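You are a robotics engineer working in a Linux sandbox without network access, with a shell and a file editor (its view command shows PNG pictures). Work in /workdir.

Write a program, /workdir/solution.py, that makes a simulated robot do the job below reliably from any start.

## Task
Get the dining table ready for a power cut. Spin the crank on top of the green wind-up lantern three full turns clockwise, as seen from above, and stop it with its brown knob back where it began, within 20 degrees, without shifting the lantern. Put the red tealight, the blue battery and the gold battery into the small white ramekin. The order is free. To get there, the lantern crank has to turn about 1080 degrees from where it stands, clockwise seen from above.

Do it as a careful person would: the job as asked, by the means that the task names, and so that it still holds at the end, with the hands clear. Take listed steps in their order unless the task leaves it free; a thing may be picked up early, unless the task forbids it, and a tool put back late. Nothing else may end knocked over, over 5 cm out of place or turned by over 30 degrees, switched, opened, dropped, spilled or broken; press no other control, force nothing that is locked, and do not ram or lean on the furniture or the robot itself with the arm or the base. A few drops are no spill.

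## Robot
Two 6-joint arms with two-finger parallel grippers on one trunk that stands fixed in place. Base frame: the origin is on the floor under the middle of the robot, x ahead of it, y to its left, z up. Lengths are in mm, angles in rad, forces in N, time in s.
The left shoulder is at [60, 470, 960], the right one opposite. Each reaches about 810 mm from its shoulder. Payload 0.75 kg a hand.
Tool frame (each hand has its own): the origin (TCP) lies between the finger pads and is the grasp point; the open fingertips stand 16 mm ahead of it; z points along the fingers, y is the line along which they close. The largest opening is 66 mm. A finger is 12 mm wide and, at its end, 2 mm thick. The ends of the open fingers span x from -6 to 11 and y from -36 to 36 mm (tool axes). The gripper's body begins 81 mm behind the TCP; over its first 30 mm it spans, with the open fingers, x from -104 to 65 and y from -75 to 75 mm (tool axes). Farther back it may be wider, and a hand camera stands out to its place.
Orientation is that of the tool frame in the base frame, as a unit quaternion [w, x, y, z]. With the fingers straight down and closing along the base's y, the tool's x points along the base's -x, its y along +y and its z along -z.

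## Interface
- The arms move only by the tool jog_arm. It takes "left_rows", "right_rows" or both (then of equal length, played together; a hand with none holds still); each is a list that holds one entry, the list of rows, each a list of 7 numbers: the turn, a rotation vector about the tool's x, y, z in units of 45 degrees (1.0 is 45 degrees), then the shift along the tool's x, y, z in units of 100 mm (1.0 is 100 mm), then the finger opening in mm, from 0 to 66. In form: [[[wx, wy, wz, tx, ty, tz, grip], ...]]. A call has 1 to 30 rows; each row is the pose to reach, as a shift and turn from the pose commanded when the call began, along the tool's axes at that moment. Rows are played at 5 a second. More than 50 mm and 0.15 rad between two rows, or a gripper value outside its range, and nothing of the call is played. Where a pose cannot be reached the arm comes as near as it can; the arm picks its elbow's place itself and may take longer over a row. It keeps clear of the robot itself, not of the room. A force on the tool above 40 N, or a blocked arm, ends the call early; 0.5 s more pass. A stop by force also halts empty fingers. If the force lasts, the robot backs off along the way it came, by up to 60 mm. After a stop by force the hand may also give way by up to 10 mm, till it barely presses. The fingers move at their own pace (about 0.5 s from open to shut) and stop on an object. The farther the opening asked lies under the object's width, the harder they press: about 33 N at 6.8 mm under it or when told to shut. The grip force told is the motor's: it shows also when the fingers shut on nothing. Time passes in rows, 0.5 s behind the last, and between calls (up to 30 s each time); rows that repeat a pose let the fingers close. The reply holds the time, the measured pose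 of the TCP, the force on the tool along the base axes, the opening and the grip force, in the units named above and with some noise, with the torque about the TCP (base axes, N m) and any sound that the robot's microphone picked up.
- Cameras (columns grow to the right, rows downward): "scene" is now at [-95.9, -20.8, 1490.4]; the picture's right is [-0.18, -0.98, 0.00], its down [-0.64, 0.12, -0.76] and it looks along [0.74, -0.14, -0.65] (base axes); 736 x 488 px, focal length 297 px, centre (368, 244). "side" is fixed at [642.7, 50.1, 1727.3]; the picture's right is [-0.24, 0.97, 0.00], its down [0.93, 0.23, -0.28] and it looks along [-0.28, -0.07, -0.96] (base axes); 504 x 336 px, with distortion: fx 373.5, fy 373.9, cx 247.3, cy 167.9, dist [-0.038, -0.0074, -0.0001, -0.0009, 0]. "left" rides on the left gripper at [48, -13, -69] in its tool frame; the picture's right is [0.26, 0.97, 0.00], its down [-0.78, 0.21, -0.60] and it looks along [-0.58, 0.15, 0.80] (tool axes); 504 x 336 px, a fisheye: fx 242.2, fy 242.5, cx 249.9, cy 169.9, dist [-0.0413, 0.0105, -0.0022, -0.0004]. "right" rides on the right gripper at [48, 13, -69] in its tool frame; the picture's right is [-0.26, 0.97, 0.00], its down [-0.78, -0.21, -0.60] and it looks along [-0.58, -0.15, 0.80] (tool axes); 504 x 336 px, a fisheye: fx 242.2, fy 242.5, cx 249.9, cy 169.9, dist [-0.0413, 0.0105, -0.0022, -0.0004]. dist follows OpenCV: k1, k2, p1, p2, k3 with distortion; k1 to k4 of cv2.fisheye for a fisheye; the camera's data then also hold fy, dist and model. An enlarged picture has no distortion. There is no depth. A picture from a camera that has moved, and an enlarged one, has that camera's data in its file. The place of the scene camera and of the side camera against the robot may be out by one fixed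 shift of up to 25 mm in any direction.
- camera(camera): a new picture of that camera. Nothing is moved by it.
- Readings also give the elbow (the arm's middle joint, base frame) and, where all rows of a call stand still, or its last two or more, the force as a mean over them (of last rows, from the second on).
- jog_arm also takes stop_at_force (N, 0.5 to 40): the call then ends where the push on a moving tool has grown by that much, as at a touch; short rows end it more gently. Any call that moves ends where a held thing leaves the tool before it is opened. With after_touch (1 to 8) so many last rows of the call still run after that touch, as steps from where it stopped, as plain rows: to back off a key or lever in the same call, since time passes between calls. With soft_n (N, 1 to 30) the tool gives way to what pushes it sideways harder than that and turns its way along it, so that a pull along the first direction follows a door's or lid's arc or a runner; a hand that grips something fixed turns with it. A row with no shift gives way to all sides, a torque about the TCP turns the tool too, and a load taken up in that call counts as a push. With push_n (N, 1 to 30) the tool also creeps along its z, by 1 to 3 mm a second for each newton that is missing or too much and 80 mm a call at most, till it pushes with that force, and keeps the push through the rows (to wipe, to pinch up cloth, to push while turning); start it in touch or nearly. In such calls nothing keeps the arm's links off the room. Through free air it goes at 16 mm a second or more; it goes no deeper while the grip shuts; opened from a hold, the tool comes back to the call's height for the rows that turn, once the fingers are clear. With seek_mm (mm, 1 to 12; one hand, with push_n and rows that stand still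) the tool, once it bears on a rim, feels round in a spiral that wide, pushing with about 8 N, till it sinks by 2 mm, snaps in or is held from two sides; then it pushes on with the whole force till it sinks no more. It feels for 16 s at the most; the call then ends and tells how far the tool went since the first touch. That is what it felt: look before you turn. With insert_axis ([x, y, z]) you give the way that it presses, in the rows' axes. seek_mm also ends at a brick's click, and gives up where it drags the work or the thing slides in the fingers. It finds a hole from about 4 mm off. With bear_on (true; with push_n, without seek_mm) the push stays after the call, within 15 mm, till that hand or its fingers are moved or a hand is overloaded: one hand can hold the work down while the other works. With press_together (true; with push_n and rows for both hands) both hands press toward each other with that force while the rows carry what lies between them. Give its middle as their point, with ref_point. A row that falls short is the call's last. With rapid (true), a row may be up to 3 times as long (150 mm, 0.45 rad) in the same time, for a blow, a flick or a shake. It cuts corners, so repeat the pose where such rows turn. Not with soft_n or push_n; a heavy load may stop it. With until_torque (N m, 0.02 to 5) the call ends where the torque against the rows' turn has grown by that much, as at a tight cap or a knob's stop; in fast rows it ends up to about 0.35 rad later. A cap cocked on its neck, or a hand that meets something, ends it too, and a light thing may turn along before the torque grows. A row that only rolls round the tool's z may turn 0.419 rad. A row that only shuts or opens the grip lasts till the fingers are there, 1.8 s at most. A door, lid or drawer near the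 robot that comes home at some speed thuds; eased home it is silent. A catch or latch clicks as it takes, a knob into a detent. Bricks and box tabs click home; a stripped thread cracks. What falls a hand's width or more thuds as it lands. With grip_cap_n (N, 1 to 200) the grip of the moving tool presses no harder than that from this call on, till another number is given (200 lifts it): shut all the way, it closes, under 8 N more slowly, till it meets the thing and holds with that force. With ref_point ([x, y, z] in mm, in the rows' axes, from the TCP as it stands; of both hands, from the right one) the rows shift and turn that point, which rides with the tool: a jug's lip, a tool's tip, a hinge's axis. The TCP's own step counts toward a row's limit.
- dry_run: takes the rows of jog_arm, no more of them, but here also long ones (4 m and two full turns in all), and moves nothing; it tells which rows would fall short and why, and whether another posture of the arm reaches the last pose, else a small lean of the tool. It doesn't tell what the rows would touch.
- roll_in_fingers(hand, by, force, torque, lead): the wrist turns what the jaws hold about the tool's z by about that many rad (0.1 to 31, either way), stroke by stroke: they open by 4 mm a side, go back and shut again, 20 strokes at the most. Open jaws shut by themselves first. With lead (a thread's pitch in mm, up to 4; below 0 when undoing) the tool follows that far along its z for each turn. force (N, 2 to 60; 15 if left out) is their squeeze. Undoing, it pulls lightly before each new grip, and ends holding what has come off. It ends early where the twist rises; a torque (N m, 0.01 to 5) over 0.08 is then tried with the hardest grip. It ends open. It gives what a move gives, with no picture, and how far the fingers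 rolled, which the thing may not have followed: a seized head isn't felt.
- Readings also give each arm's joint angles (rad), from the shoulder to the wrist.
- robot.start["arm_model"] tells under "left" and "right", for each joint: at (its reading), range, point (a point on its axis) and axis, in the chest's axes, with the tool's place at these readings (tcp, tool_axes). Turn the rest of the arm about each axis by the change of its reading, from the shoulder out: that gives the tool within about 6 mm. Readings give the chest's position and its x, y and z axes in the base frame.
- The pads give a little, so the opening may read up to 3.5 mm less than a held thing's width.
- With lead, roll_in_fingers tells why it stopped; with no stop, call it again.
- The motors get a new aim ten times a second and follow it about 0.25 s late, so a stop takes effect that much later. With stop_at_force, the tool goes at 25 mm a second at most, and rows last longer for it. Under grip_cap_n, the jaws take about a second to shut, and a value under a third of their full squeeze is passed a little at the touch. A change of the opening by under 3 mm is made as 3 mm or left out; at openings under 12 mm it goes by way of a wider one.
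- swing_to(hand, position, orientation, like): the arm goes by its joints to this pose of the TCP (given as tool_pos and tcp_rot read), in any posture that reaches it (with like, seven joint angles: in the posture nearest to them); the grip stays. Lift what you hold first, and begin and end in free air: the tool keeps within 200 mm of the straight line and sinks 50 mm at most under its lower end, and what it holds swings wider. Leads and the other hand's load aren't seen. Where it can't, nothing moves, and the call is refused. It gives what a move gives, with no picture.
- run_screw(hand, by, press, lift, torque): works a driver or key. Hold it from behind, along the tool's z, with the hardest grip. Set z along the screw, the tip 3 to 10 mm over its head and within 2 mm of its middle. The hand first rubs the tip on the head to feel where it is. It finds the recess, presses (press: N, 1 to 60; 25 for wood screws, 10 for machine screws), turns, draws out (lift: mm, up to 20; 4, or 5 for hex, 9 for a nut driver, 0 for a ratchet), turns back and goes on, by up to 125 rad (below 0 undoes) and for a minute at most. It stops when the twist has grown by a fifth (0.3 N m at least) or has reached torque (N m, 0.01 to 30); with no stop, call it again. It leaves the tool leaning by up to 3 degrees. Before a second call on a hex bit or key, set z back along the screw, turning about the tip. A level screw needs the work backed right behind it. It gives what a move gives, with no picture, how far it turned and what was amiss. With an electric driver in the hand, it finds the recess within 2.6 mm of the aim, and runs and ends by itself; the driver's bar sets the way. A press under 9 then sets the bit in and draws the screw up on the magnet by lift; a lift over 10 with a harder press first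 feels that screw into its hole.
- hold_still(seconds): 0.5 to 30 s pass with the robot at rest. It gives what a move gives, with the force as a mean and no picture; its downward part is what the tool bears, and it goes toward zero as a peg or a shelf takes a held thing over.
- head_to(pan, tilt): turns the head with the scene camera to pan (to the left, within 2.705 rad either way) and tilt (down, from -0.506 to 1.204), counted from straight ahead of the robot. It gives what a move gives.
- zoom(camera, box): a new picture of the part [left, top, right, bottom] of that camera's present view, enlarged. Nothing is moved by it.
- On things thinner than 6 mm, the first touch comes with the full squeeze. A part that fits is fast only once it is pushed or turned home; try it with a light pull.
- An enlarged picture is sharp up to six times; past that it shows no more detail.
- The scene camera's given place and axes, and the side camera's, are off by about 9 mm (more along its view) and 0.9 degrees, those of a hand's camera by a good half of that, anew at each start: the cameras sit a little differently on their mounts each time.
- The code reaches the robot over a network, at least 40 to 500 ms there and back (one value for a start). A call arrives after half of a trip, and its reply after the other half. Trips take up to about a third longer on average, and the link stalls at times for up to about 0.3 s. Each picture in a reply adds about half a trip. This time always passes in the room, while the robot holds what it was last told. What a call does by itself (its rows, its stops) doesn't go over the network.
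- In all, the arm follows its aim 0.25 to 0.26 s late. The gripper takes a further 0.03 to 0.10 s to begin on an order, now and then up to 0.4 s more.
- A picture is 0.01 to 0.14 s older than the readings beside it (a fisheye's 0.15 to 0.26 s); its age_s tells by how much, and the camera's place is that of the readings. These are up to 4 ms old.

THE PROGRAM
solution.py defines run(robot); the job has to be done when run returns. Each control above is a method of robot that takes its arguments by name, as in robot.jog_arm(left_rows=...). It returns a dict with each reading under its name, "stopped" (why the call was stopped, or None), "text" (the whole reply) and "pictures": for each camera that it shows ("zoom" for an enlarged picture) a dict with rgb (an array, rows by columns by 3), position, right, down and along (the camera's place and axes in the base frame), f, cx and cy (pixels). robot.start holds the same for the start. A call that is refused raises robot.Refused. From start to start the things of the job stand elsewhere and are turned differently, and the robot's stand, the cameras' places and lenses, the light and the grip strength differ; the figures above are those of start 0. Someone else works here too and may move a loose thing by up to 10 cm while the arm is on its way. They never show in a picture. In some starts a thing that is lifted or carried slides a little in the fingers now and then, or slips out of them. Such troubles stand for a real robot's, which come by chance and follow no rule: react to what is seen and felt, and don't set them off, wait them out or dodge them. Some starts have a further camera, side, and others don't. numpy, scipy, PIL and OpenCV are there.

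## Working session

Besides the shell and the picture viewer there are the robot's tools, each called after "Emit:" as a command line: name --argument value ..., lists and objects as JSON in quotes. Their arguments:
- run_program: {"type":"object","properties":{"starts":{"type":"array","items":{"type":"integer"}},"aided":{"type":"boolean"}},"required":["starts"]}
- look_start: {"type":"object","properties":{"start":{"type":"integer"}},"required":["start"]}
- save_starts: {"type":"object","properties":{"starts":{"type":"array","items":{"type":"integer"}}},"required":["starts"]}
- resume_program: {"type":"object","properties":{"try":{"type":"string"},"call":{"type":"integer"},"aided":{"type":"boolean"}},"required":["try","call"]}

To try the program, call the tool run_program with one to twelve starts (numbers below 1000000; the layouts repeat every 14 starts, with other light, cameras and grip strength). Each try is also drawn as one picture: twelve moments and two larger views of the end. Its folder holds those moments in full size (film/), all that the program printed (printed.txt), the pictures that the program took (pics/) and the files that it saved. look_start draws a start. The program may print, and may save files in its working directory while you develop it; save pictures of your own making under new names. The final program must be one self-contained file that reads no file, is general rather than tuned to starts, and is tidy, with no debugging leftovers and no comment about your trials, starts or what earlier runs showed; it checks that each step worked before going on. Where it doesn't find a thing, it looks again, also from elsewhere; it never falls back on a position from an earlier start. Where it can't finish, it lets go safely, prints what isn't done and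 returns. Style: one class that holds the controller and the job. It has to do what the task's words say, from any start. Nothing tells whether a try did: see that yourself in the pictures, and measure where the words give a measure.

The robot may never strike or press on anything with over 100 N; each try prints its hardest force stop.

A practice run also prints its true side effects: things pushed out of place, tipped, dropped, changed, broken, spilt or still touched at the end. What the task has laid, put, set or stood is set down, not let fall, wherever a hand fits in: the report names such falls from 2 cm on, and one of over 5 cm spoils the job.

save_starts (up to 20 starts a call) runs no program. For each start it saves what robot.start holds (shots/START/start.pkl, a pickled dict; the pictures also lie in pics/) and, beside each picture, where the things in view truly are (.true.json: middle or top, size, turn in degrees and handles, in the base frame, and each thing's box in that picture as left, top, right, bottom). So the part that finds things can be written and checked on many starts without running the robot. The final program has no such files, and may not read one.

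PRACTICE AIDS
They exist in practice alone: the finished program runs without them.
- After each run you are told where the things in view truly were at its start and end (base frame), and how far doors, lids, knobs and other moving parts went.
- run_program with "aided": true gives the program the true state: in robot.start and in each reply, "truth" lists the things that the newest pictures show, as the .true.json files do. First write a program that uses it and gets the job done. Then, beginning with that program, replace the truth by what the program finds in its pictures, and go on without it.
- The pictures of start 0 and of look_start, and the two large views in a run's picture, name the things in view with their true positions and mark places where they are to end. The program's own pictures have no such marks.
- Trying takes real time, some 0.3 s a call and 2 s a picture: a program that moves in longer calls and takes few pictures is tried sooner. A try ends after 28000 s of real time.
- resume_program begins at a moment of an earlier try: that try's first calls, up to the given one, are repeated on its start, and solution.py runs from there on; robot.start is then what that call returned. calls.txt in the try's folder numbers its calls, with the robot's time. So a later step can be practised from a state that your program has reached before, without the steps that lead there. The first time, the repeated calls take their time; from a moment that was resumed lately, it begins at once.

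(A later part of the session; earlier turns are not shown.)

```bash
cd /workdir; wc main.py dev.py drop.py; sed -n 1,420p main.py
```

```text
 1226  8017 62389 main.py
   40   287  2618 dev.py
   18   133  1336 drop.py
 1284  8437 66343 total
"""Readies the table for a power cut: puts the batteries and the tealight into the ramekin and winds the lantern.

Lengths are in mm. A thing's pose is (x, y, z, lean about x, lean about y, turn), with the angles in degrees.
An arm's posture is its six moving joints in rad, mirrored so that both arms share one model.
"""
import itertools

import cv2
import numpy as np
from scipy.optimize import least_squares
from scipy.spatial.transform import Rotation

HANDS = ("left", "right")
UP = np.array([0.0, 0.0, 1.0])
norm = np.linalg.norm


# ---------------------------------------------------------------- geometry

def unit(v):
    return v / norm(v)


def turn(vector):
    return cv2.Rodrigues(np.array(vector, float))[0]


def rot_y(a):
    return turn((0, a, 0))


def rot_z(a):
    return turn((0, 0, a))


def rotvec(R):
    return Rotation.from_matrix(R).as_rotvec()


def wrapped(angle, period=360):
    return (angle + period / 2) % period - period / 2


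def axes_of(x):
    return turn(np.radians([x[3], x[4], 0])) @ rot_z(np.radians(x[5]))


def placed(points, x):
    return x[:3] + points @ axes_of(x).T


def lathe(*profile):
    """Points on the rings (radius, height) of a round body."""
    a = np.linspace(0, 2 * np.pi, 36, endpoint=False)
    return np.vstack([np.c_[r * np.cos(a), r * np.sin(a), np.full(36, z)] for r, z in profile])


def block(*spans):
    return np.array(list(itertools.product(*(np.linspace(a, b, abs(b - a) // 19 + 2) for a, b in spans))))


def finger(opening, side, length):
    """The corners of a finger's wedge-shaped end, in the tool frame."""
    return np.array([(x, side * y, 16 - h) for h in (0, length) for x in (-2.5 - 0.318 * h, 7.5 + 0.202 * h)
                     for y in (opening / 2 + 0.085 * h, opening / 2 + 1.6 + 0.428 * h)])


def finger_points(opening):
    """Points all along the edges of both fingers, in the tool frame."""
    tips = [finger(opening, side, h)[4:] for side in (1, -1) for h in (*range(0, 48, 4), 54, 62)]
    return np.vstack(tips + [block((-31, 31), (-27 - int(opening) // 2, 27 + int(opening) // 2), (-56, -69))])


def tool_frames(yaws, pitches, rolls):
    """Orientations with the fingers down, leaning by pitch about the closing line and by roll across it."""
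    for yaw, pitch, roll in itertools.product(np.radians(yaws), np.radians(pitches), np.radians(rolls)):
        yield rot_z(yaw) @ turn((roll, 0, 0)) @ rot_y(np.pi - pitch), pitch, roll


GRIPPER_BODY = np.vstack([block((-38, 32), (-75, 75), (-78, -104)), block((38, 65), (-26, 26), (-69, -97)),
                          block((-62, -110), (-22, 22), (-95, -145)), block((-32, 32), (-32, 32), (-110, -230))])

# The lantern, about the middle of its cap's top, with the crank along x.
CRANK, KNOB_RADIUS = 40.0, 12.0
LANTERN_BASE = lathe((61.8, -150), (55.5, -91.6))
LANTERN_CAP = lathe((51.5, -21.3), (51.5, -10.5), (49.5, -3.4), (20, 0))
KNOB = lathe((7.6, 21), (KNOB_RADIUS, 40.2), (11.1, 58.7), (8.8, 61.9)) + (CRANK, 0, 0)

# The other things: the ramekin about the middle of its rim, the rest about their middles.
# A battery lies along x with its bare end ahead, so the coloured sleeve sits back from its middle.
# mark: the coloured part; patch: its size in plan; edge: the share of its outline that has to show as an edge.
RAMEKIN_DEPTH, RAMEKIN_FLOOR, RAMEKIN_MOUTH = 40.0, 33.0, 38.6
SLEEVE_BACK = 8.7
SLEEVE = lathe((6.5, -17), (6.5, 17))[:, [2, 0, 1]] - (SLEEVE_BACK, 0, 0)
BARE_END = lathe((6.5, 17 - SLEEVE_BACK), (6.5, 24))[:, [2, 0, 1]]
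BATTERY = dict(height=7.2, width=14.5, mark=SLEEVE, patch=(35, 14), edge=0.45, radius=27,
               body=lathe(*((7.2, s) for s in np.linspace(-25, 25, 7)))[::3, [2, 0, 1]])
THINGS = {
    "blue battery": BATTERY,
    "gold battery": dict(BATTERY, mark=SLEEVE * (1, 0.94, 0.94), edge=0.28),       # its flanks mirror the table
    "red tealight": dict(height=7.2, width=38.0, mark=lathe((18, 7)), patch=(31, 31), edge=0.45, radius=20,
                         body=lathe((19, -7.2), (10, -7.2), (19, 7.5))[::2]),
    "ramekin": dict(height=44.0, mark=lathe((43.2, 0)), patch=(90, 74), radius=44),
    "lantern": dict(height=146.0, radius=62),
}
BATTERIES = ("blue battery", "gold battery")
LOOSE = BATTERIES + ("red tealight",)

# How the level, open hand meets the knob in each half turn. Side 1 pushes leftwards with the right finger, side -1
# rightwards with the left one. Against the knob's course (0 is straight away from the shoulder): the hand's yaw, and
# how far the knob stands ahead of the fingertips. The yaw keeps the push near the course, so the lantern stays put.
STROKES = {1: ((-10, 32, 53, 137, 185), (-42, -42, -42, 42, 42), (-5, -3, -9, -21, -37)),
           -1: ((0, 38, 95, 115, 140, 167, 190), (-42, -42, 15, 15, 15, 42, 42), (5, -7, -16, -22, -18, -10, -5))}
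WINDING = 1080.0
CRANK_OPENING = 64.0
GRIP_N = 20
LIFT = 36.0


# ---------------------------------------------------------------- pictures

def project(pic, points):
    d = np.atleast_2d(points) - pic["position"]
    x, y, z = d @ pic["right"], d @ pic["down"], d @ pic["along"]
    scale = 1 / np.maximum(z, 1e-6)
    if pic.get("model") == "fisheye":
        r = np.hypot(x, y)
        t = np.arctan2(r, z)
        scale = t * (1 + sum(k * t ** (2 * i + 2) for i, k in enumerate(pic["dist"]))) / np.maximum(r, 1e-9)
    return np.c_[pic["cx"] + pic["f"] * x * scale, pic["cy"] + pic.get("fy", pic["f"]) * y * scale]


def rays(pic, pixels):
    return pic["along"] + (np.atleast_2d(pixels) - (pic["cx"], pic["cy"])) / pic["f"] @ [pic["right"], pic["down"]]


def on_level(pic, pixels, z):
    d = rays(pic, pixels)
    return pic["position"] + d * (z - pic["position"][2]) / np.minimum(d[:, 2:], -1e-3)


def at_height(pic, x, z):
    """The pose slid along the line of sight to the level z, and set level."""
    return np.r_[on_level(pic, project(pic, x[:3]), z)[0], 0, 0, x[5]]


def pixels_per_mm(pic, point):
    return pic["f"] / max((point - pic["position"]) @ pic["along"], 20)


def spans_for(pic, x, lengths):
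    """These lengths at the pose x, in pixels."""
    return [max(3, round(length * pixels_per_mm(pic, x[:3]))) for length in lengths]


def carried(pic, p, R):
    """The picture with its camera turned by R and shifted by p."""
    return dict(pic, position=p + R @ pic["position"], **{k: R @ pic[k] for k in ("right", "down", "along")})


def log_colours(pic):
    return np.moveaxis(np.log(cv2.GaussianBlur(pic["rgb"].astype(np.float32), (0, 0), 1.0) + 8), 2, 0).copy()


def colour_of(name, pic):
    """A mask of the thing's colour, and a score that is high on the thing and low beside it."""
    r, g, b = log_colours(pic)
    yellow = 2 * g - r - b
    yellow -= np.median(yellow)
    dark = np.float32(np.percentile(r, 70)) - r
    if name == "red tealight":
        return (yellow < -0.6) & (r - b > 0.7), np.clip(-yellow, 0, 1.0)
    if name == "blue battery":
        return (b - r > 0.45) & (g - r > 0.15), np.clip(b - r, -0.7, 0.7)
    if name == "gold battery":
        deep = r - b > 0.8                                          # even where the gold mirrors the lantern
        green = cv2.dilate(((g - r > 0.12) & (r - b < 0.5)).astype(np.uint8), np.ones((7, 7))) > 0
        hue = np.where(((r - g > 0.03) | deep) & ~green, 3 * g - 2 * r - b, -1)
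        return (hue > 0.1) & (r > 4.0 - 0.5 * deep), np.clip(hue, -0.15, 0.25)
    if name == "ramekin":
        return (r - b < 0.36) & (g > 4.5), 2 * np.clip(b - r, -0.55, 0) + 0.5 * b
    if name == "lantern":
        return (g - r > 0.12) & (g - b > 0.25), np.clip(g - r, -0.4, 0.25)
    if name == "knob":
        score = np.clip(np.minimum(3.3 * (r - g), 2 * dark), 0, 1)
        return score > 0.55, score
    return dark > 0.55, np.clip(dark, 0.15, 0.7)


def patches(mask, bridge):
    """The pixels (column, row) of each larger patch of the mask, with gaps up to that wide bridged."""
    mask = cv2.morphologyEx(mask.astype(np.uint8), cv2.MORPH_CLOSE, np.ones((int(bridge) | 1,) * 2))
    _, labels, stats, _ = cv2.connectedComponentsWithStats(mask)
    largest = 1 + np.argsort(-stats[1:, cv2.CC_STAT_AREA])[:30]
    return [np.argwhere(labels == k)[:, ::-1] for k in largest if stats[k, cv2.CC_STAT_AREA] > 30]


def spot(pic, name, z):
    """Rough poses on the level z of the patches that have the thing's colour and about its size, best first."""
    shape, found = THINGS[name], []
    scale = pic["f"] / (pic["position"][2] - z)
    for pixels in patches(colour_of(name, pic)[0] & ~pic["hidden"], 3 * scale):
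        points = on_level(pic, pixels, z)
        spread, directions = np.linalg.eigh(np.cov(points[:, :2].T))
        misfit = np.abs(np.log(np.sqrt(12 * np.abs(spread[::-1]) + 1) / shape["patch"])).max()
        if misfit < 0.6:
            x = np.array([0, 0, 0, 0, 0, np.degrees(np.arctan2(directions[1, 1], directions[0, 1]))])
            x[:2] = (points.mean(0) - placed(shape["mark"], x).mean(0))[:2]
            found.append((misfit, x + (0, 0, z, 0, 0, 0)))
    return [x for _, x in sorted(found, key=lambda f: f[0])]


def silhouette(pic, points):
    return cv2.convexHull(project(pic, points).astype(np.float32))[:, 0].astype(float)


def sides(polygon):
    edge = np.roll(polygon, -1, 0) - polygon
    length = np.maximum(norm(edge, axis=1), 1e-6)
    return edge, length, np.c_[edge[:, 1], -edge[:, 0]] / length[:, None]


def outside(polygon, pixels):
    """How far each pixel lies outside a convex polygon."""
    _, length, normal = sides(polygon)
    return (pixels @ normal.T - (polygon * normal).sum(1))[:, length > 0.05].max(1, initial=-1e3)


def fill(pic, bodies, grow=0):
    mask = np.zeros(pic["rgb"].shape[:2], np.uint8)
    for body in bodies:
        polygon = np.round(np.clip(silhouette(pic, body), -1e4, 1e4)).astype(np.int32)
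        cv2.fillConvexPoly(mask, polygon, 1)
        if grow:
            cv2.polylines(mask, [polygon], True, 1, 2 * grow)
    return mask > 0


def edges_near(score, polygon, span, hidden):
    """The pixels near a polygon where the score falls most steeply outwards; how many of its samples are in sight,
    and how many there are."""
    edge, length, normal = sides(polygon)
    ends = np.cumsum(length)
    s = np.arange(0, ends[-1], max(min(4.0, ends[-1] / 60), ends[-1] / 600))[:-1]
    i = np.searchsorted(ends, s)
    at, normal = polygon[i] + edge[i] * (1 - (ends[i] - s) / length[i])[:, None], normal[i]
    seen = ((at > 4) & (at < np.array(score.shape[::-1]) - 5)).all(1)
    seen[seen] = ~hidden[at[seen, 1].astype(int), at[seen, 0].astype(int)]
    at, normal = at[seen], normal[seen]
    if len(at) == 0:
        return at, 0, len(s)
    t = np.arange(-span - 3, span + 4.0)
    where = (at[:, None] + t[:, None] * normal[:, None]).astype(np.float32)
    profile = cv2.remap(score, where, None, cv2.INTER_LINEAR, borderMode=cv2.BORDER_REPLICATE)
    drop = profile[:, :-4] - profile[:, 4:]
    k = drop[:, 1:-1].argmax(1) + 1
    a, b, c = (drop[np.arange(len(k)), k + j] for j in (-1, 0, 1))
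    shift = t[k + 2] + np.clip(0.5 * (a - c) / np.minimum(a - 2 * b + c, -1e-6), -1, 1)
    return (at + shift[:, None] * normal)[b > max(0.1, 0.3 * np.percentile(b, 75))], len(at), len(s)


def fit(pic, parts, x, doubt, spans, prior=None):
    """Moves convex parts (points and score picture; later ones stand in front) onto their edges. Gives the pose, and
    for each part the share of its visible outline that lies on an edge and the share of its outline in sight."""
    x = np.array(x, float)
    prior = x if prior is None else prior

    def misses(x):
        return [outside(silhouette(pic, placed(points, x)), at) for (points, _), (at, _, _) in zip(parts, found)]

    for span in spans:
        bodies = [placed(points, x) for points, _ in parts]
        found = [edges_near(score, silhouette(pic, bodies[k]), span, pic["hidden"] | fill(pic, bodies[k + 1:], 4))
                 for k, (_, score) in enumerate(parts)]
        for _ in range(3):
            r = np.concatenate(misses(x))
            J = np.array([(np.concatenate(misses(x + e)) - r) / 0.02 for e in np.eye(6) * 0.02]).T
            weight, hold = 1 / (1 + (4 * r / span) ** 2), (span / 2 / np.array(doubt)) ** 2
            x = x - np.linalg.solve(J.T @ (J * weight[:, None]) + np.diag(hold),
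                                    J.T @ (r * weight) + hold * (x - prior))
    return x, np.array([(np.sum(np.abs(r) < 1.8) / max(n, 1), n / total) for r, (_, n, total) in zip(misses(x), found)])


def align(pic, mask, parts, x, slack):
    """The pose, shifted square to the view by up to slack, that best lays the parts on the mask."""
    scale = pixels_per_mm(pic, x[:3])
    pad = int(slack * scale / 4) + 1
    layers = np.where(mask, 1, -0.7) * ~pic["hidden"], fill(pic, [placed(points, x) for points in parts])
    evidence, shape = (cv2.resize(a.astype(np.float32), None, fx=0.25, fy=0.25, interpolation=cv2.INTER_AREA)
                       for a in layers)
    match = cv2.matchTemplate(np.pad(evidence, pad), shape, cv2.TM_CCORR)
    down, right = (np.array(np.unravel_index(match.argmax(), match.shape)) - pad) * 4 / scale
    return np.r_[x[:3] + right * pic["right"] + down * pic["down"], x[3:]]


def area_of(pic, parts, x, grow=0):
    """Where the first of these convex parts shows at the pose x; the others stand in front of it."""
    first, *others = (placed(points, x) for points in parts)
    return fill(pic, [first], grow) & ~fill(pic, others) & ~pic["hidden"]


def share(mask, area):
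    return mask[area].sum() / max(area.sum(), 1)


def best_cover(pic, mask, parts, poses, penalty):
    """The pose at which the first part covers most of the mask, and least beside it."""
    evidence = np.where(mask, 1, -penalty)
    return max(poses, key=lambda x: evidence[area_of(pic, parts, x)].sum())


def fit_fingers(pic, opening):
    """How well the fingers' model can be laid on their picture near the tips, and by what shift."""
    def fingers(length, shift=0):
        return [finger(opening, side, length) + shift for side in (1, -1)]

    def fitted(depth):
        guess = align(pic, mask, fingers(45), np.array([0, 0, depth, 0, 0, 0]), 14)
        shift = fit(pic, [(points, score) for points in fingers(45)], guess, (8, 8, 8, 0.01, 0.01, 0.01),
                    (40, 20, 10, 5, 3), np.zeros(6))[0][:3]
        return (mask == fill(pic, fingers(62, shift)))[fill(pic, fingers(22, shift), 25)].mean(), shift

    mask, score = colour_of("fingers", pic)
    return max(map(fitted, (-9, 0, 9)), key=lambda result: result[0])


def fit_rim(pic, x, slack, rise, doubt):
    """The ramekin's pose, sought within slack of x and within rise of its height, or None."""
    score = colour_of("ramekin", pic)[1]
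    known = np.pad(np.where(pic["hidden"], np.nan, score), 1, constant_values=np.nan)
    centres = x[:3] + np.mgrid[-slack:slack + 1:3, -slack:slack + 1:3, -rise:rise + 1:3].reshape(3, -1).T

    def ring(radius):
        at = project(pic, (centres[:, None] + lathe((radius, 0))).reshape(-1, 3))
        column, row = np.clip(at + 1.5, 0, np.array(known.shape[::-1]) - 1).astype(int).T
        return known[row, column].reshape(len(centres), -1)

    rim = ring(41)
    gain = np.nansum(np.clip(rim - ring(46), -0.25, 0.25), 1) + np.nansum(np.clip(rim - ring(35), -0.25, 0.1), 1)
    x = np.r_[centres[gain.argmax()], 0, 0, 0]
    # Where the white wall backs the rim's outer edge, its inner edge shows instead.
    edges = [(THINGS["ramekin"]["mark"], score), (lathe((RAMEKIN_MOUTH, 0)), -score)]
    x, (outer, inner) = fit(pic, edges, x, doubt, spans_for(pic, x, (2.5, 1.8, 1.2, 0)))
    return x if outer[0] > 0.3 and outer[0] + inner[0] > 0.7 and outer[1] > 0.5 else None


def fit_mark(pic, name, x, doubt, axes=np.eye(3), slide=0):
    """The pose at which the thing's coloured part fits the picture, or None.
    axes: how the thing lies in that pose; slide: how far along the frame's x it is sought."""
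    mask, score = colour_of(name, pic)
    parts = [THINGS[name]["mark"] @ axes.T]
    if name in BATTERIES and unit(pic["position"] - x[:3]) @ axes_of(x) @ axes[:, 0] > 0.2:
        parts.append(BARE_END @ axes.T)
    x = best_cover(pic, mask, parts, [x + (by, 0, 0, 0, 0, 0) for by in range(-slide, slide + 1, 2)], 0.3)
    x, match = fit(pic, list(zip(parts, (score, -np.maximum(score, 0)))), x, doubt, spans_for(pic, x, (5, 2.5, 1.2, 0)))
    inner, near, far = (area_of(pic, parts, x, by) for by in (0, *spans_for(pic, x, (2, 6))))
    coloured = share(mask, inner) > 0.4 and share(mask, far & ~near) < 0.15
    return x if coloured and match[0, 0] > THINGS[name]["edge"] and match[:, 1].max() > 0.35 else None


def fit_lantern(pic, x, slack, swing, doubt):
    """The lantern's pose, with the crank's angle (sought within swing) as its turn, or None."""
    green, green_score = colour_of("lantern", pic)
    brown, brown_score = colour_of("knob", pic)
    body = [(LANTERN_BASE, green_score), (LANTERN_CAP, green_score)]
    for _ in range(2 if slack else 0):
        x = align(pic, green, (LANTERN_BASE, LANTERN_CAP), x, slack)
    prior = x
    x, _ = fit(pic, body, x, doubt, (30, 15, 8, 5) if slack else (16, 8, 5))
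    x = best_cover(pic, brown, [KNOB], [x + (0, 0, 0, 0, 0, by) for by in range(-swing, swing + 1, 3)], 1)
    x, (_, cap, knob) = fit(pic, body + [(KNOB, brown_score)], x, doubt, (10, 5, 3), np.r_[prior[:5], x[5]])
    coloured = share(brown, area_of(pic, [KNOB], x)) > 0.72 and share(green, area_of(pic, [LANTERN_CAP, KNOB], x)) > 0.6
    return x if coloured and cap[0] > 0.15 and knob[1] > 0.4 else None


def reversed_battery(x):
    """The battery's pose with the same sleeve, but with its bare end the other way."""
    return np.r_[placed(np.array([-2 * SLEEVE_BACK, 0, 0]), x), x[3:5], x[5] + 180]


def bare_end_evidence(pic, x):
    """Positive if grey metal shows where the pose has the battery's bare end rather than at its other end."""
    chroma = np.ptp(log_colours(pic), axis=0)
    back = block((8, 24), (-3, 3), (0, 6))
    areas = [area_of(pic, [back], y) for y in (x, reversed_battery(x))]
    ahead, behind = (np.percentile(chroma[area], 25) if area.any() else 0.4 for area in areas)
    return behind - ahead


# ---------------------------------------------------------------- the robot and its job

class PowerCut:
    """The arms' controller, the use of the cameras, and the job. Trouble in a step is raised as RuntimeError."""

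    def __init__(self, robot):
        self.robot, self.now = robot, robot.start
        model = robot.start["arm_model"]
        arm = np.array(model["right"]["point"] + [model["right"]["tcp"]])
        self.shoulder = {h: np.add(model[h]["point"][1], robot.start["chest position"]) for h in HANDS}
        self.links = norm(np.diff(arm[[1, 3, 5, 7]], axis=0), axis=1)
        self.bend = np.arccos(unit(arm[3] - arm[1]) @ UP) - model["right"]["at"][1]
        self.sent = {}                                              # the posture last commanded
        self.grip = {h: CRANK_OPENING for h in HANDS}
        self.offset = {h: np.zeros(6) for h in HANDS}               # true joint angles less their readings
        self.falling = {h: np.zeros(6, int) for h in HANDS}         # 1 for a joint whose angle last went down
        self.lag = {h: np.array([[-2.5, 5, -1, -3.5, -2, -4], [2.5, -2, 15, 3.5, 6, 4]]) / 1000 for h in HANDS}
        self.camera = {}                                            # for the hands, in the tool frame
        for h in HANDS:
            p, R = self.read_pose(h)
            self.camera[h] = carried(robot.start["pictures"][h], -R.T @ p, R.T)
        self.camera_shift = {"scene": np.zeros(3)}                  # corrections of the cameras' given places
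        self.sightings = {h: [] for h in HANDS}
        self.table = None
        self.table_for = {}                                         # the table's height as each arm reckons it
        self.where = {}
        self.held = None
        self.contents = {}                                          # poses from the middle of the ramekin's rim
        self.knob = self.knob_goal = None                           # angles that count whole turns
        self.wound = False
        self.tries = 0                                              # how often the present step has failed
```

```bash
cd /workdir; sed -n 420,820p main.py
```

```text
        self.tries = 0                                              # how often the present step has failed
        self.tidy = True                                            # whether the hands are empty and clear between steps

    # ------------------------------------------------------------ arm model

    def read_pose(self, hand):
        w, x, y, z = self.now[hand + "_tcp_rot"]
        return np.array(self.now[hand + "_tool_pos"], float), Rotation.from_quat([x, y, z, w]).as_matrix()

    def posture(self, hand):
        mirror = -1 if hand == "left" else 1
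        q = np.delete(self.now[hand + "_joint angles"], 2) * (mirror, 1, 1, mirror, 1, mirror)
        return q + (0, self.bend, -self.bend, 0, 0, 0) + self.offset[hand]

    def pose(self, hand):
        return self.tool_at(hand, self.posture(hand))

    def tool_at(self, hand, q):
        upper = rot_z(q[0]) @ rot_y(q[1])
        fore = upper @ rot_y(q[2])
        R = fore @ rot_z(q[3]) @ rot_y(q[4]) @ rot_z(q[5])
        return self.shoulder[hand] + self.links @ [upper[:, 2], fore[:, 2], R[:, 2]], R

    def joints(self, hand, p, R, reach=600):
        """The elbow-up posture for a pose of the tool, or None if the joints don't allow it."""
        upper, fore, tool = self.links
        wrist = p - tool * R[:, 2] - self.shoulder[hand]
        d = norm(wrist)
        if not 200 < d < reach:
            return None
        line, azimuth = np.arctan2(norm(wrist[:2]), wrist[2]), np.arctan2(wrist[1], wrist[0])
        a = line - np.arccos((upper ** 2 + d ** 2 - fore ** 2) / (2 * upper * d))
        b = line + np.arccos((fore ** 2 + d ** 2 - upper ** 2) / (2 * fore * d))
        M = (rot_z(azimuth) @ rot_y(b)).T @ R
        q = np.array([azimuth, a, b - a, np.arctan2(M[1, 2], M[0, 2]), np.arccos(np.clip(M[2, 2], -1, 1)),
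                      np.arctan2(M[2, 1], -M[2, 0])])
        return q if 0.17 < q[4] < 2.1 and max(abs(q[3]), abs(q[5])) < 2.95 else None

    def level_posture(self, hand, tips, heading):
        """The posture, camera up and wrist bent only sideways, with the fingertips' middle there and that heading."""
        azimuth = np.radians(self.bearing(hand, tips))
        q = np.array([azimuth, 1.0, 0.9, np.pi / 2, heading - azimuth, np.pi / 2])
        free = [0, 1, 2, 4, 5]

        def miss(q):
            p, R = self.tool_at(hand, q)
            return np.r_[p + R @ (5, 0, 16) - tips, 100 * R[2, 1], 100 * (np.arctan2(R[1, 2], R[0, 2]) - heading)]

        for _ in range(12):
            r = miss(q)
            if np.abs(r).max() < 0.02:
                return q if q[2] > 0 else None
            J = np.array([(miss(q + e) - r) / 1e-4 for e in np.eye(6)[free] * 1e-4]).T
            q[free] -= np.clip(np.linalg.lstsq(J, r, rcond=None)[0], -0.3, 0.3)
        return None

    def bearing(self, hand, point):
        d = point[:3] - self.shoulder[hand]
        return np.degrees(np.arctan2(d[1], d[0]))

    def nearer_hand(self, point):
        return min(HANDS, key=lambda h: norm(point[:3] - self.shoulder[h]))

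    def beside_lantern(self, angle, distance):
        """A place on the table, in that direction from the lantern."""
        return np.r_[self.where["lantern"][:2], self.table] + rot_z(np.radians(angle)) @ (distance, 0, 0)

    def clearance(self, hand, q, apart_from=None, table=False, give=0):
        """The least gap between the forearm, the hand with its load, and the known things.
        All but the lantern may be brushed aside by give."""
        p, R = self.tool_at(hand, q)
        parts = [finger_points(self.grip[hand]), GRIPPER_BODY] + ([self.load()] if self.held else [])
        elbow = self.shoulder[hand] + self.links[0] * (rot_z(q[0]) @ rot_y(q[1]))[:, 2]
        forearm = np.linspace(p - self.links[2] * R[:, 2], elbow, 8)
        points = np.vstack([p + np.vstack(parts) @ R.T, forearm])
        thickness = np.r_[np.zeros(len(points) - 8), np.full(8, 35)]
        gaps = [points[:, 2] - self.table] if table and self.table else [np.full(len(points), 1e3)]
        for name, x in self.where.items():
            if name != apart_from:
                top = x[2] + {"lantern": 64, "ramekin": 1}.get(name, 8)
                radius = THINGS[name]["radius"] - give * (name != "lantern")
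                out, over = norm(points[:, :2] - x[:2], axis=1) - radius, points[:, 2] - top
                gaps.append(np.hypot(np.maximum(out, 0), np.maximum(over, 0)) + np.minimum(np.maximum(out, over), 0))
        return (np.array(gaps) - thickness).min()

    def load(self):
        """Points on the held thing, in the tool frame."""
        return self.held["middle"] + THINGS[self.held["name"]]["body"] @ self.held["axes"].T

    # ------------------------------------------------------------ motion

    def aim_for(self, hand, q):
        """The command that lets the soft joints come to rest at q."""
        falling = self.falling[hand]
        lag = self.lag[hand][falling, range(6)]
        lag[1] += falling[1] * 1e-4 * (self.links[0] * np.sin(q[1]) + self.links[1] * np.sin(q[1] + q[2]))
        return q - self.offset[hand] - lag

    def take_control(self, hand):
        """Commands the arm to where it is, so that later rows start from a known pose."""
        self.settle()
        self.sent[hand] = self.aim_for(hand, self.posture(hand))
        p, R = self.tool_at(hand, self.sent[hand])
        x, y, z, w = Rotation.from_matrix(R).as_quat()
        self.now = self.robot.swing_to(hand=hand, position=p.tolist(), orientation=[w, x, y, z],
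                                       like=self.now[hand + "_joint angles"])

    def jog(self, hand, aims, **options):
        p0, R0 = self.tool_at(hand, self.sent[hand])
        rows = [np.r_[rotvec(R0.T @ R) / (np.pi / 4), R0.T @ (p - p0) / 100, self.grip[hand]].tolist()
                for p, R in (self.tool_at(hand, q) for q in aims)]
        self.now = self.robot.jog_arm(**{hand + "_rows": [rows]}, **options)
        self.sent[hand] = aims[-1]
        if self.now["stopped"] or "out of reach" in self.now["text"]:
            raise RuntimeError(f"the {hand} arm stopped: {self.now['stopped'] or 'out of reach'}")

    def set_grip(self, hand, opening):
        self.grip[hand] = opening
        self.jog(hand, [self.sent[hand]] * 2, grip_cap_n=GRIP_N)

    def follow(self, hand, path):
        """Takes the arm through these postures."""
        if any(q is None for q in path):
            raise RuntimeError(f"the {hand} arm can't take a pose on its way")
        mark, aims = self.posture(hand), [self.sent[hand]]
        for q in path:
            moved = np.abs(q - mark) > (0.0008, 0.0008, 0.0015, 0.004, 0.003, 0.004)
            self.falling[hand] = np.where(moved, q < mark, self.falling[hand]).astype(int)
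            mark = np.where(moved, q, mark)
            aim = self.aim_for(hand, q)
            (p0, R0), (p1, R1) = self.tool_at(hand, aims[-1]), self.tool_at(hand, aim)
            n = int(max(norm(p1 - p0) / 45, norm(rotvec(R0.T @ R1)) / 0.14)) + 1
            aims += list(np.linspace(aims[-1], aim, n + 1)[1:])
        del aims[0]
        while aims:
            # A call shouldn't end with the wrist straight, where its two rolling joints line up.
            n = len(aims) if len(aims) <= 30 else max(range(15, 31), key=lambda n: (abs(aims[n - 1][4]) > 0.15, n))
            self.jog(hand, aims[:n])
            del aims[:n]

    def straight(self, hand, p, R, step):
        p0, R0 = self.pose(hand)
        w = rotvec(R0.T @ R)
        n = int(max(norm(p - p0) / step, norm(w) / 0.08)) + 1
        return [self.joints(hand, p0 + (p - p0) * s, R0 @ turn(w * s)) for s in np.linspace(0, 1, n + 1)[1:]]

    def move(self, hand, p, R, step=10.0, within=np.inf):
        """A slow, straight move through free air, from whose miss the joints' lag is learnt."""
        for _ in range(3):
            start, path = self.posture(hand), self.straight(hand, p, R, step)
            self.follow(hand, path)
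            miss = np.clip(self.posture(hand) - path[-1], -0.006, 0.006)
            self.lag[hand][self.falling[hand], range(6)] += 0.5 * miss * (np.abs(path[-1] - start) > 0.002)
            if norm((self.pose(hand)[0] - p) * (1, 1, 0.3)) < within:
                return

    def lower(self, hand, p, R):
        """A slow, straight move that may end on a touch."""
        try:
            self.follow(hand, self.straight(hand, p, R, 5))
        except RuntimeError:
            self.take_control(hand)
            if norm(self.pose(hand)[0] - p) > 12:
                raise

    def touch_down(self, hand, p, R):
        """Lowers the fingertips to p and on, till they rest lightly on the table. Gives where that is."""
        for goal in p - np.outer(range(-4, 17, 4), UP):
            before = self.pose(hand)[0][2]
            self.lower(hand, goal, R)
            height = self.pose(hand)[0][2]
            if height - goal[2] > (3 if before - height < 2 else 7):
                break
        p = np.r_[p[:2], height]
        self.lower(hand, p - 2 * UP, R)
        return p

    @staticmethod
    def sweep(*stops):
        path = []
        for a, b in zip(stops, stops[1:]):
            n = int(np.abs((b - a) / (0.06, 0.06, 0.08, 0.13, 0.13, 0.13)).max()) + 1
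            path += list(np.linspace(a, b, n + 1)[1:])
        return path

    def low_way(self, hand, goal, radius):
        """A way for a load: low till it nears the goal, and straight but for a bend round the lantern at that radius."""
        (p0, R0), (p1, R1) = self.pose(hand), self.tool_at(hand, goal)
        w, path = rotvec(R0.T @ R1), []
        for s in np.linspace(0, 1, int(max(norm(p1 - p0) / 18, norm(w) / 0.08)) + 2):
            p = p0 + (p1 - p0) * s
            out = (p - self.where["lantern"][:3]) * (1, 1, 0)
            p += unit(out) * np.clip(radius - norm(out), 0, 400 * min(s, 1 - s))
            p[2] = max(min(p[2], p0[2]), p1[2] - 0.6 * max(norm((p - p1)[:2]) - 85, 0))
            path.append(self.joints(hand, p, R0 @ turn(w * s)))
        return path

    def travel(self, hand, goal):
        """Goes to a posture by the lowest route that keeps clear."""
        if goal is None:
            raise RuntimeError(f"the {hand} arm can't reach its goal")

        def gap(path):
            return min(self.clearance(hand, q, table=True) for q in path)

        start, lift = self.posture(hand), np.array([0, -1, 0, 0, 0, 0])
        ways = [self.low_way(hand, goal, radius) for radius in (0, 135, 155, 175, 195) if self.held]
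        routes = [way for way in ways if all(q is not None for q in way) and np.abs(np.diff(way, axis=0)).max() < 0.5]
        routes += [self.sweep(start, goal)]
        routes += [self.sweep(start, start + by * lift, goal + by * lift, goal) for by in (0.1, 0.2, 0.3, 0.45, 0.6)]
        wanted = min(gap([start, goal]) - 4, 20 if self.held else 45)
        self.follow(hand, next((path for path in routes if gap(path) >= wanted), None) or max(routes, key=gap))

    def park(self, hand):
        side = 1 if hand == "left" else -1
        goal = self.joints(hand, self.shoulder[hand] + (260, -60 * side, 110), rot_z(-0.23 * side) @ rot_y(np.pi))
        if np.abs(goal - self.posture(hand)).max() > 0.15:
            self.travel(hand, goal)

    def back_off(self, hand, gap):
        """Lifts the hand if it is nearer than gap to anything, and bends the wrist its usual way."""
        start, (p, R) = self.posture(hand), self.pose(hand)
        if self.clearance(hand, start, table=True) > gap and start[4] > 0.3:
            return
        path = self.straight(hand, p + 70 * unit(UP - R[:, 2]), R, 8)
        if R[2, 2] > -0.5 or any(q is None for q in path):
            lifted = start - (0, 0.15, 0, 0, 0, 0)
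            bent = np.r_[lifted[:4], max(lifted[4], 0.5), lifted[5]]
            path = list(np.linspace(start, lifted, 8)[1:]) + self.sweep(lifted, bent)
        self.follow(hand, path)

    def withdraw(self, hand):
        self.back_off(hand, 60)
        self.park(hand)

    def hover(self, hand, point, distance):
        """Points the hand at a place from that far above it."""
        def cost(plan):
            q, pitch = plan
            return 30 * pitch ** 2 + 2 * q[5] ** 2 + 0.02 * max(50 - self.clearance(hand, q), 0) ** 2

        frames = tool_frames(self.bearing(hand, point) + np.arange(-60, 61, 20), range(0, 61, 5), [0])
        plans = [(self.joints(hand, point - distance * R[:, 2], R, 585), pitch) for R, pitch, _ in frames]
        self.travel(hand, min((p for p in plans if p[0] is not None), key=cost, default=[None])[0])

    # ------------------------------------------------------------ seeing

    def zoom(self, camera, centre, radius):
        """An enlarged picture of a place, with its camera's corrected data and a mask of what the fingers hide.
        For a hand's camera, the place and the data are in the tool frame."""
        view = self.camera[camera]
        size = np.array(view["rgb"].shape[1::-1]) - 1
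        half = min(view["f"] * np.arctan(radius / norm(centre - view["position"])), size.min() / 2)
        middle = np.clip(project(view, centre)[0], half, size - half)
        box = [int(v) for v in (*(middle - half), *(middle + half))]
        pic, fingers = self.robot.zoom(camera=camera, box=box)["pictures"]["zoom"], []
        if camera in HANDS:
            p, R = self.read_pose(camera)
            pic = carried(pic, -R.T @ p, R.T)
            if camera in self.camera_shift:
                fingers = [finger(self.now[camera + "_width"], side, 62) for side in (1, -1)]
        pic = carried(pic, self.camera_shift.get(camera, 0), np.eye(3))
        return dict(pic, hidden=fill(pic, fingers, 6))

    def settle(self):
        self.now = self.robot.hold_still(seconds=0.5)

    def look(self, camera, centre, radius):
        """An enlarged picture of a place in the base frame."""
        if camera not in HANDS:
            return self.zoom(camera, centre, radius)
        self.settle()
        p, R = self.pose(camera)
        return carried(self.zoom(camera, R.T @ (centre - p), radius), p, R)

    def look_at_fingers(self, hand):
        self.settle()
        return self.zoom(hand, 12 * UP, 52)

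    def calibrate_camera(self, hand):
        """Finds from the look of the fingers where the hand's camera truly sits. The pictures from several places
        are merged by their brightest pixels, which leaves the dark fingers on a bright ground."""
        self.camera_shift.pop(hand, None)
        self.set_grip(hand, 44)
        side, pictures = 1 if hand == "left" else -1, []
        for angle in (95 + 9 * self.tries, 120 + 9 * self.tries):
            self.hover(hand, self.beside_lantern(side * angle, 200), 130)
            pictures.append(self.look_at_fingers(hand))
        self.hover(hand, self.where["ramekin"][:3], 85)
        pictures.append(self.look_at_fingers(hand))
        pic = dict(pictures[0], rgb=np.max([p["rgb"] for p in pictures], 0))
        match, shift = fit_fingers(pic, self.now[hand + "_width"])
        if match < 0.96 - 0.01 * self.tries:
            raise RuntimeError(f"the {hand} fingers don't show clearly")
        self.camera_shift[hand] = -shift

    def calibrate_arm(self, hand, x, same_place=False):
        """Refines the joints' offsets by a sighting of a thing that stands upright (and, if so told, where it stood
        at the sighting before). Gives the thing's pose under the new offsets."""
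        sightings = self.sightings[hand]
        p, R = self.pose(hand)
        visit = sightings[-1][0] if same_place else len(sightings)
        sightings.append((visit, self.posture(hand) - self.offset[hand], R.T @ (x[:3] - p), R.T @ axes_of(x)[:, 2]))
        visits = np.array([s[0] for s in sightings])

        def misses(offset):
            poses = [self.tool_at(hand, s[1] + offset) for s in sightings]
            places = np.array([p + R @ s[2] for (p, R), s in zip(poses, sightings)])
            leans = np.array([(R @ s[3])[:2] for (_, R), s in zip(poses, sightings)])
            spread = places - [places[visits == v].mean(0) for v in visits]
            return np.r_[spread.ravel(), np.degrees(leans).ravel() / 0.8, np.degrees(offset) / (1.2, 1, 1.6, 3.5, 3, 3.5)]

        self.offset[hand] = least_squares(misses, self.offset[hand], loss="soft_l1", f_scale=1.5, x_scale=0.01).x
        p1, R1 = self.pose(hand)
        return np.r_[p1 + R1 @ R.T @ (x[:3] - p), 0, 0, x[5] + np.degrees(rotvec(R1 @ R.T)[2])]

    def see(self, camera, name, x, slack):
        """The pose of a thing that is expected within slack of x, and the picture; None if it isn't seen."""
        shape, by_hand = THINGS[name], camera in HANDS
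        pic = self.look(camera, x[:3], shape["radius"] + 8 + slack)
        if self.held and by_hand:
            p, R = self.pose(camera)
            pic["hidden"] |= fill(pic, [p + self.load() @ R.T], 6)
        doubt = (15, 15, 15, 3, 3, 15) if by_hand else (15, 15, 0.1, 0.3, 0.3, 15)
        if name == "ramekin":
            return fit_rim(pic, x, slack, slack * by_hand, doubt), pic
        for guess in [align(pic, colour_of(name, pic)[0], [shape["mark"]], x, slack)] + spot(pic, name, x[2])[:3]:
            guess = at_height(pic, guess, x[2])
            if name in BATTERIES and bare_end_evidence(pic, guess) < 0:
                guess = reversed_battery(guess)
            seen = fit_mark(pic, name, guess, doubt)
            if seen is not None and abs(seen[2] - x[2]) < 25 + slack / 2:
                return seen, pic
        return None, pic

    def see_ramekin(self, hand, slack=27):
        seen, _ = self.see(hand, "ramekin", self.where["ramekin"], slack)
        if seen is None:
            raise RuntimeError(f"the {hand} hand doesn't see the ramekin")
        x = self.where["ramekin"] = self.calibrate_arm(hand, seen)
        self.table_for[hand] = x[2] - THINGS["ramekin"]["height"]
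        return x

    def see_lantern(self, camera, x, slack, swing, doubt=(15, 15, 15, 3, 3, 15)):
        return fit_lantern(self.look(camera, x[:3] - 25 * UP, 95 + slack), x, slack, swing, doubt)

    def find_lantern(self):
        """Turns the head till it shows the lantern, whose size tells its distance and so the table's height."""
        for pan, tilt in ((0, 0.85), (0, 0.6), (0.6, 0.8), (-0.6, 0.8)):
            self.robot.head_to(pan=pan, tilt=tilt)
            self.camera["scene"] = self.robot.camera(camera="scene")["pictures"]["scene"]
            pic = carried(self.camera["scene"], self.camera_shift["scene"], np.eye(3))
            for pixels in patches(colour_of("lantern", pic)[0], 9)[:5]:
                depth = pic["f"] * 2 * THINGS["lantern"]["radius"] / (np.ptp(pixels[:, 0]) + 4)
                top = pic["position"] + depth * rays(pic, (pixels.min(0) + pixels.max(0)) / 2)[0] + 85 * UP
                offset = top - self.shoulder[self.nearer_hand(top)]
                if norm(offset) > 1000 or offset[2] > 200:
                    continue
                x = self.see_lantern("scene", np.r_[top, 0, 0, 0], 70, 180, (60, 60, 60, 1, 1, 15))
                if x is not None:
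                    self.where["lantern"] = x * (1, 1, 1, 0, 0, 1)
                    self.table = x[2] - THINGS["lantern"]["height"]
                    return
        raise RuntimeError("the lantern isn't seen")

    def find_in(self, camera, pic, name):
        """Checks the likely patches of a wide picture closely, and gives the pose of the one that is the thing."""
        covers = [placed(np.vstack([LANTERN_BASE, LANTERN_CAP]), self.where["lantern"])]
        if name != "ramekin":
            covers.append(placed(lathe((RAMEKIN_MOUTH, 0), (RAMEKIN_FLOOR, -RAMEKIN_DEPTH)), self.where["ramekin"]))
        if camera not in HANDS:
            covers += [p + np.vstack([finger_points(66), GRIPPER_BODY]) @ R.T for p, R in map(self.pose, HANDS)]
        pic = dict(pic, hidden=pic["hidden"] | fill(pic, covers))
        for rough in spot(pic, name, self.table + THINGS[name]["height"])[:6]:
            if norm(rough[:3] - self.shoulder[self.nearer_hand(rough)]) < 850:
                x, _ = self.see(camera, name, rough, 27)
                if x is not None and (name == "ramekin" or not self.in_ramekin(x)):
                    return x
        return None

    def survey(self):
        """Parks the arms and finds afresh, with the head's camera, the ramekin and what lies outside it."""
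        for hand in HANDS:
            self.park(hand)
        wide = self.look("scene", self.beside_lantern(0, 0), 420)
        for name in ("ramekin", *LOOSE):
            x = self.find_in("scene", wide, name)
            self.where.pop(name, None)
            if x is not None:
                self.where[name] = x
            elif name == "ramekin":
                self.search(name)

    def search(self, name):
        """Seeks a thing with the hands' cameras, all round the lantern."""
        for angle in (180, 130, 70, 20, -20, -70, -130):
            place = self.beside_lantern(angle + 7 * self.tries, 180)
            hand = self.nearer_hand(place)
            self.park(HANDS[hand == "left"])
            self.hover(hand, place, 240)
            x = self.find_in(hand, self.look(hand, place, 300), name)
```

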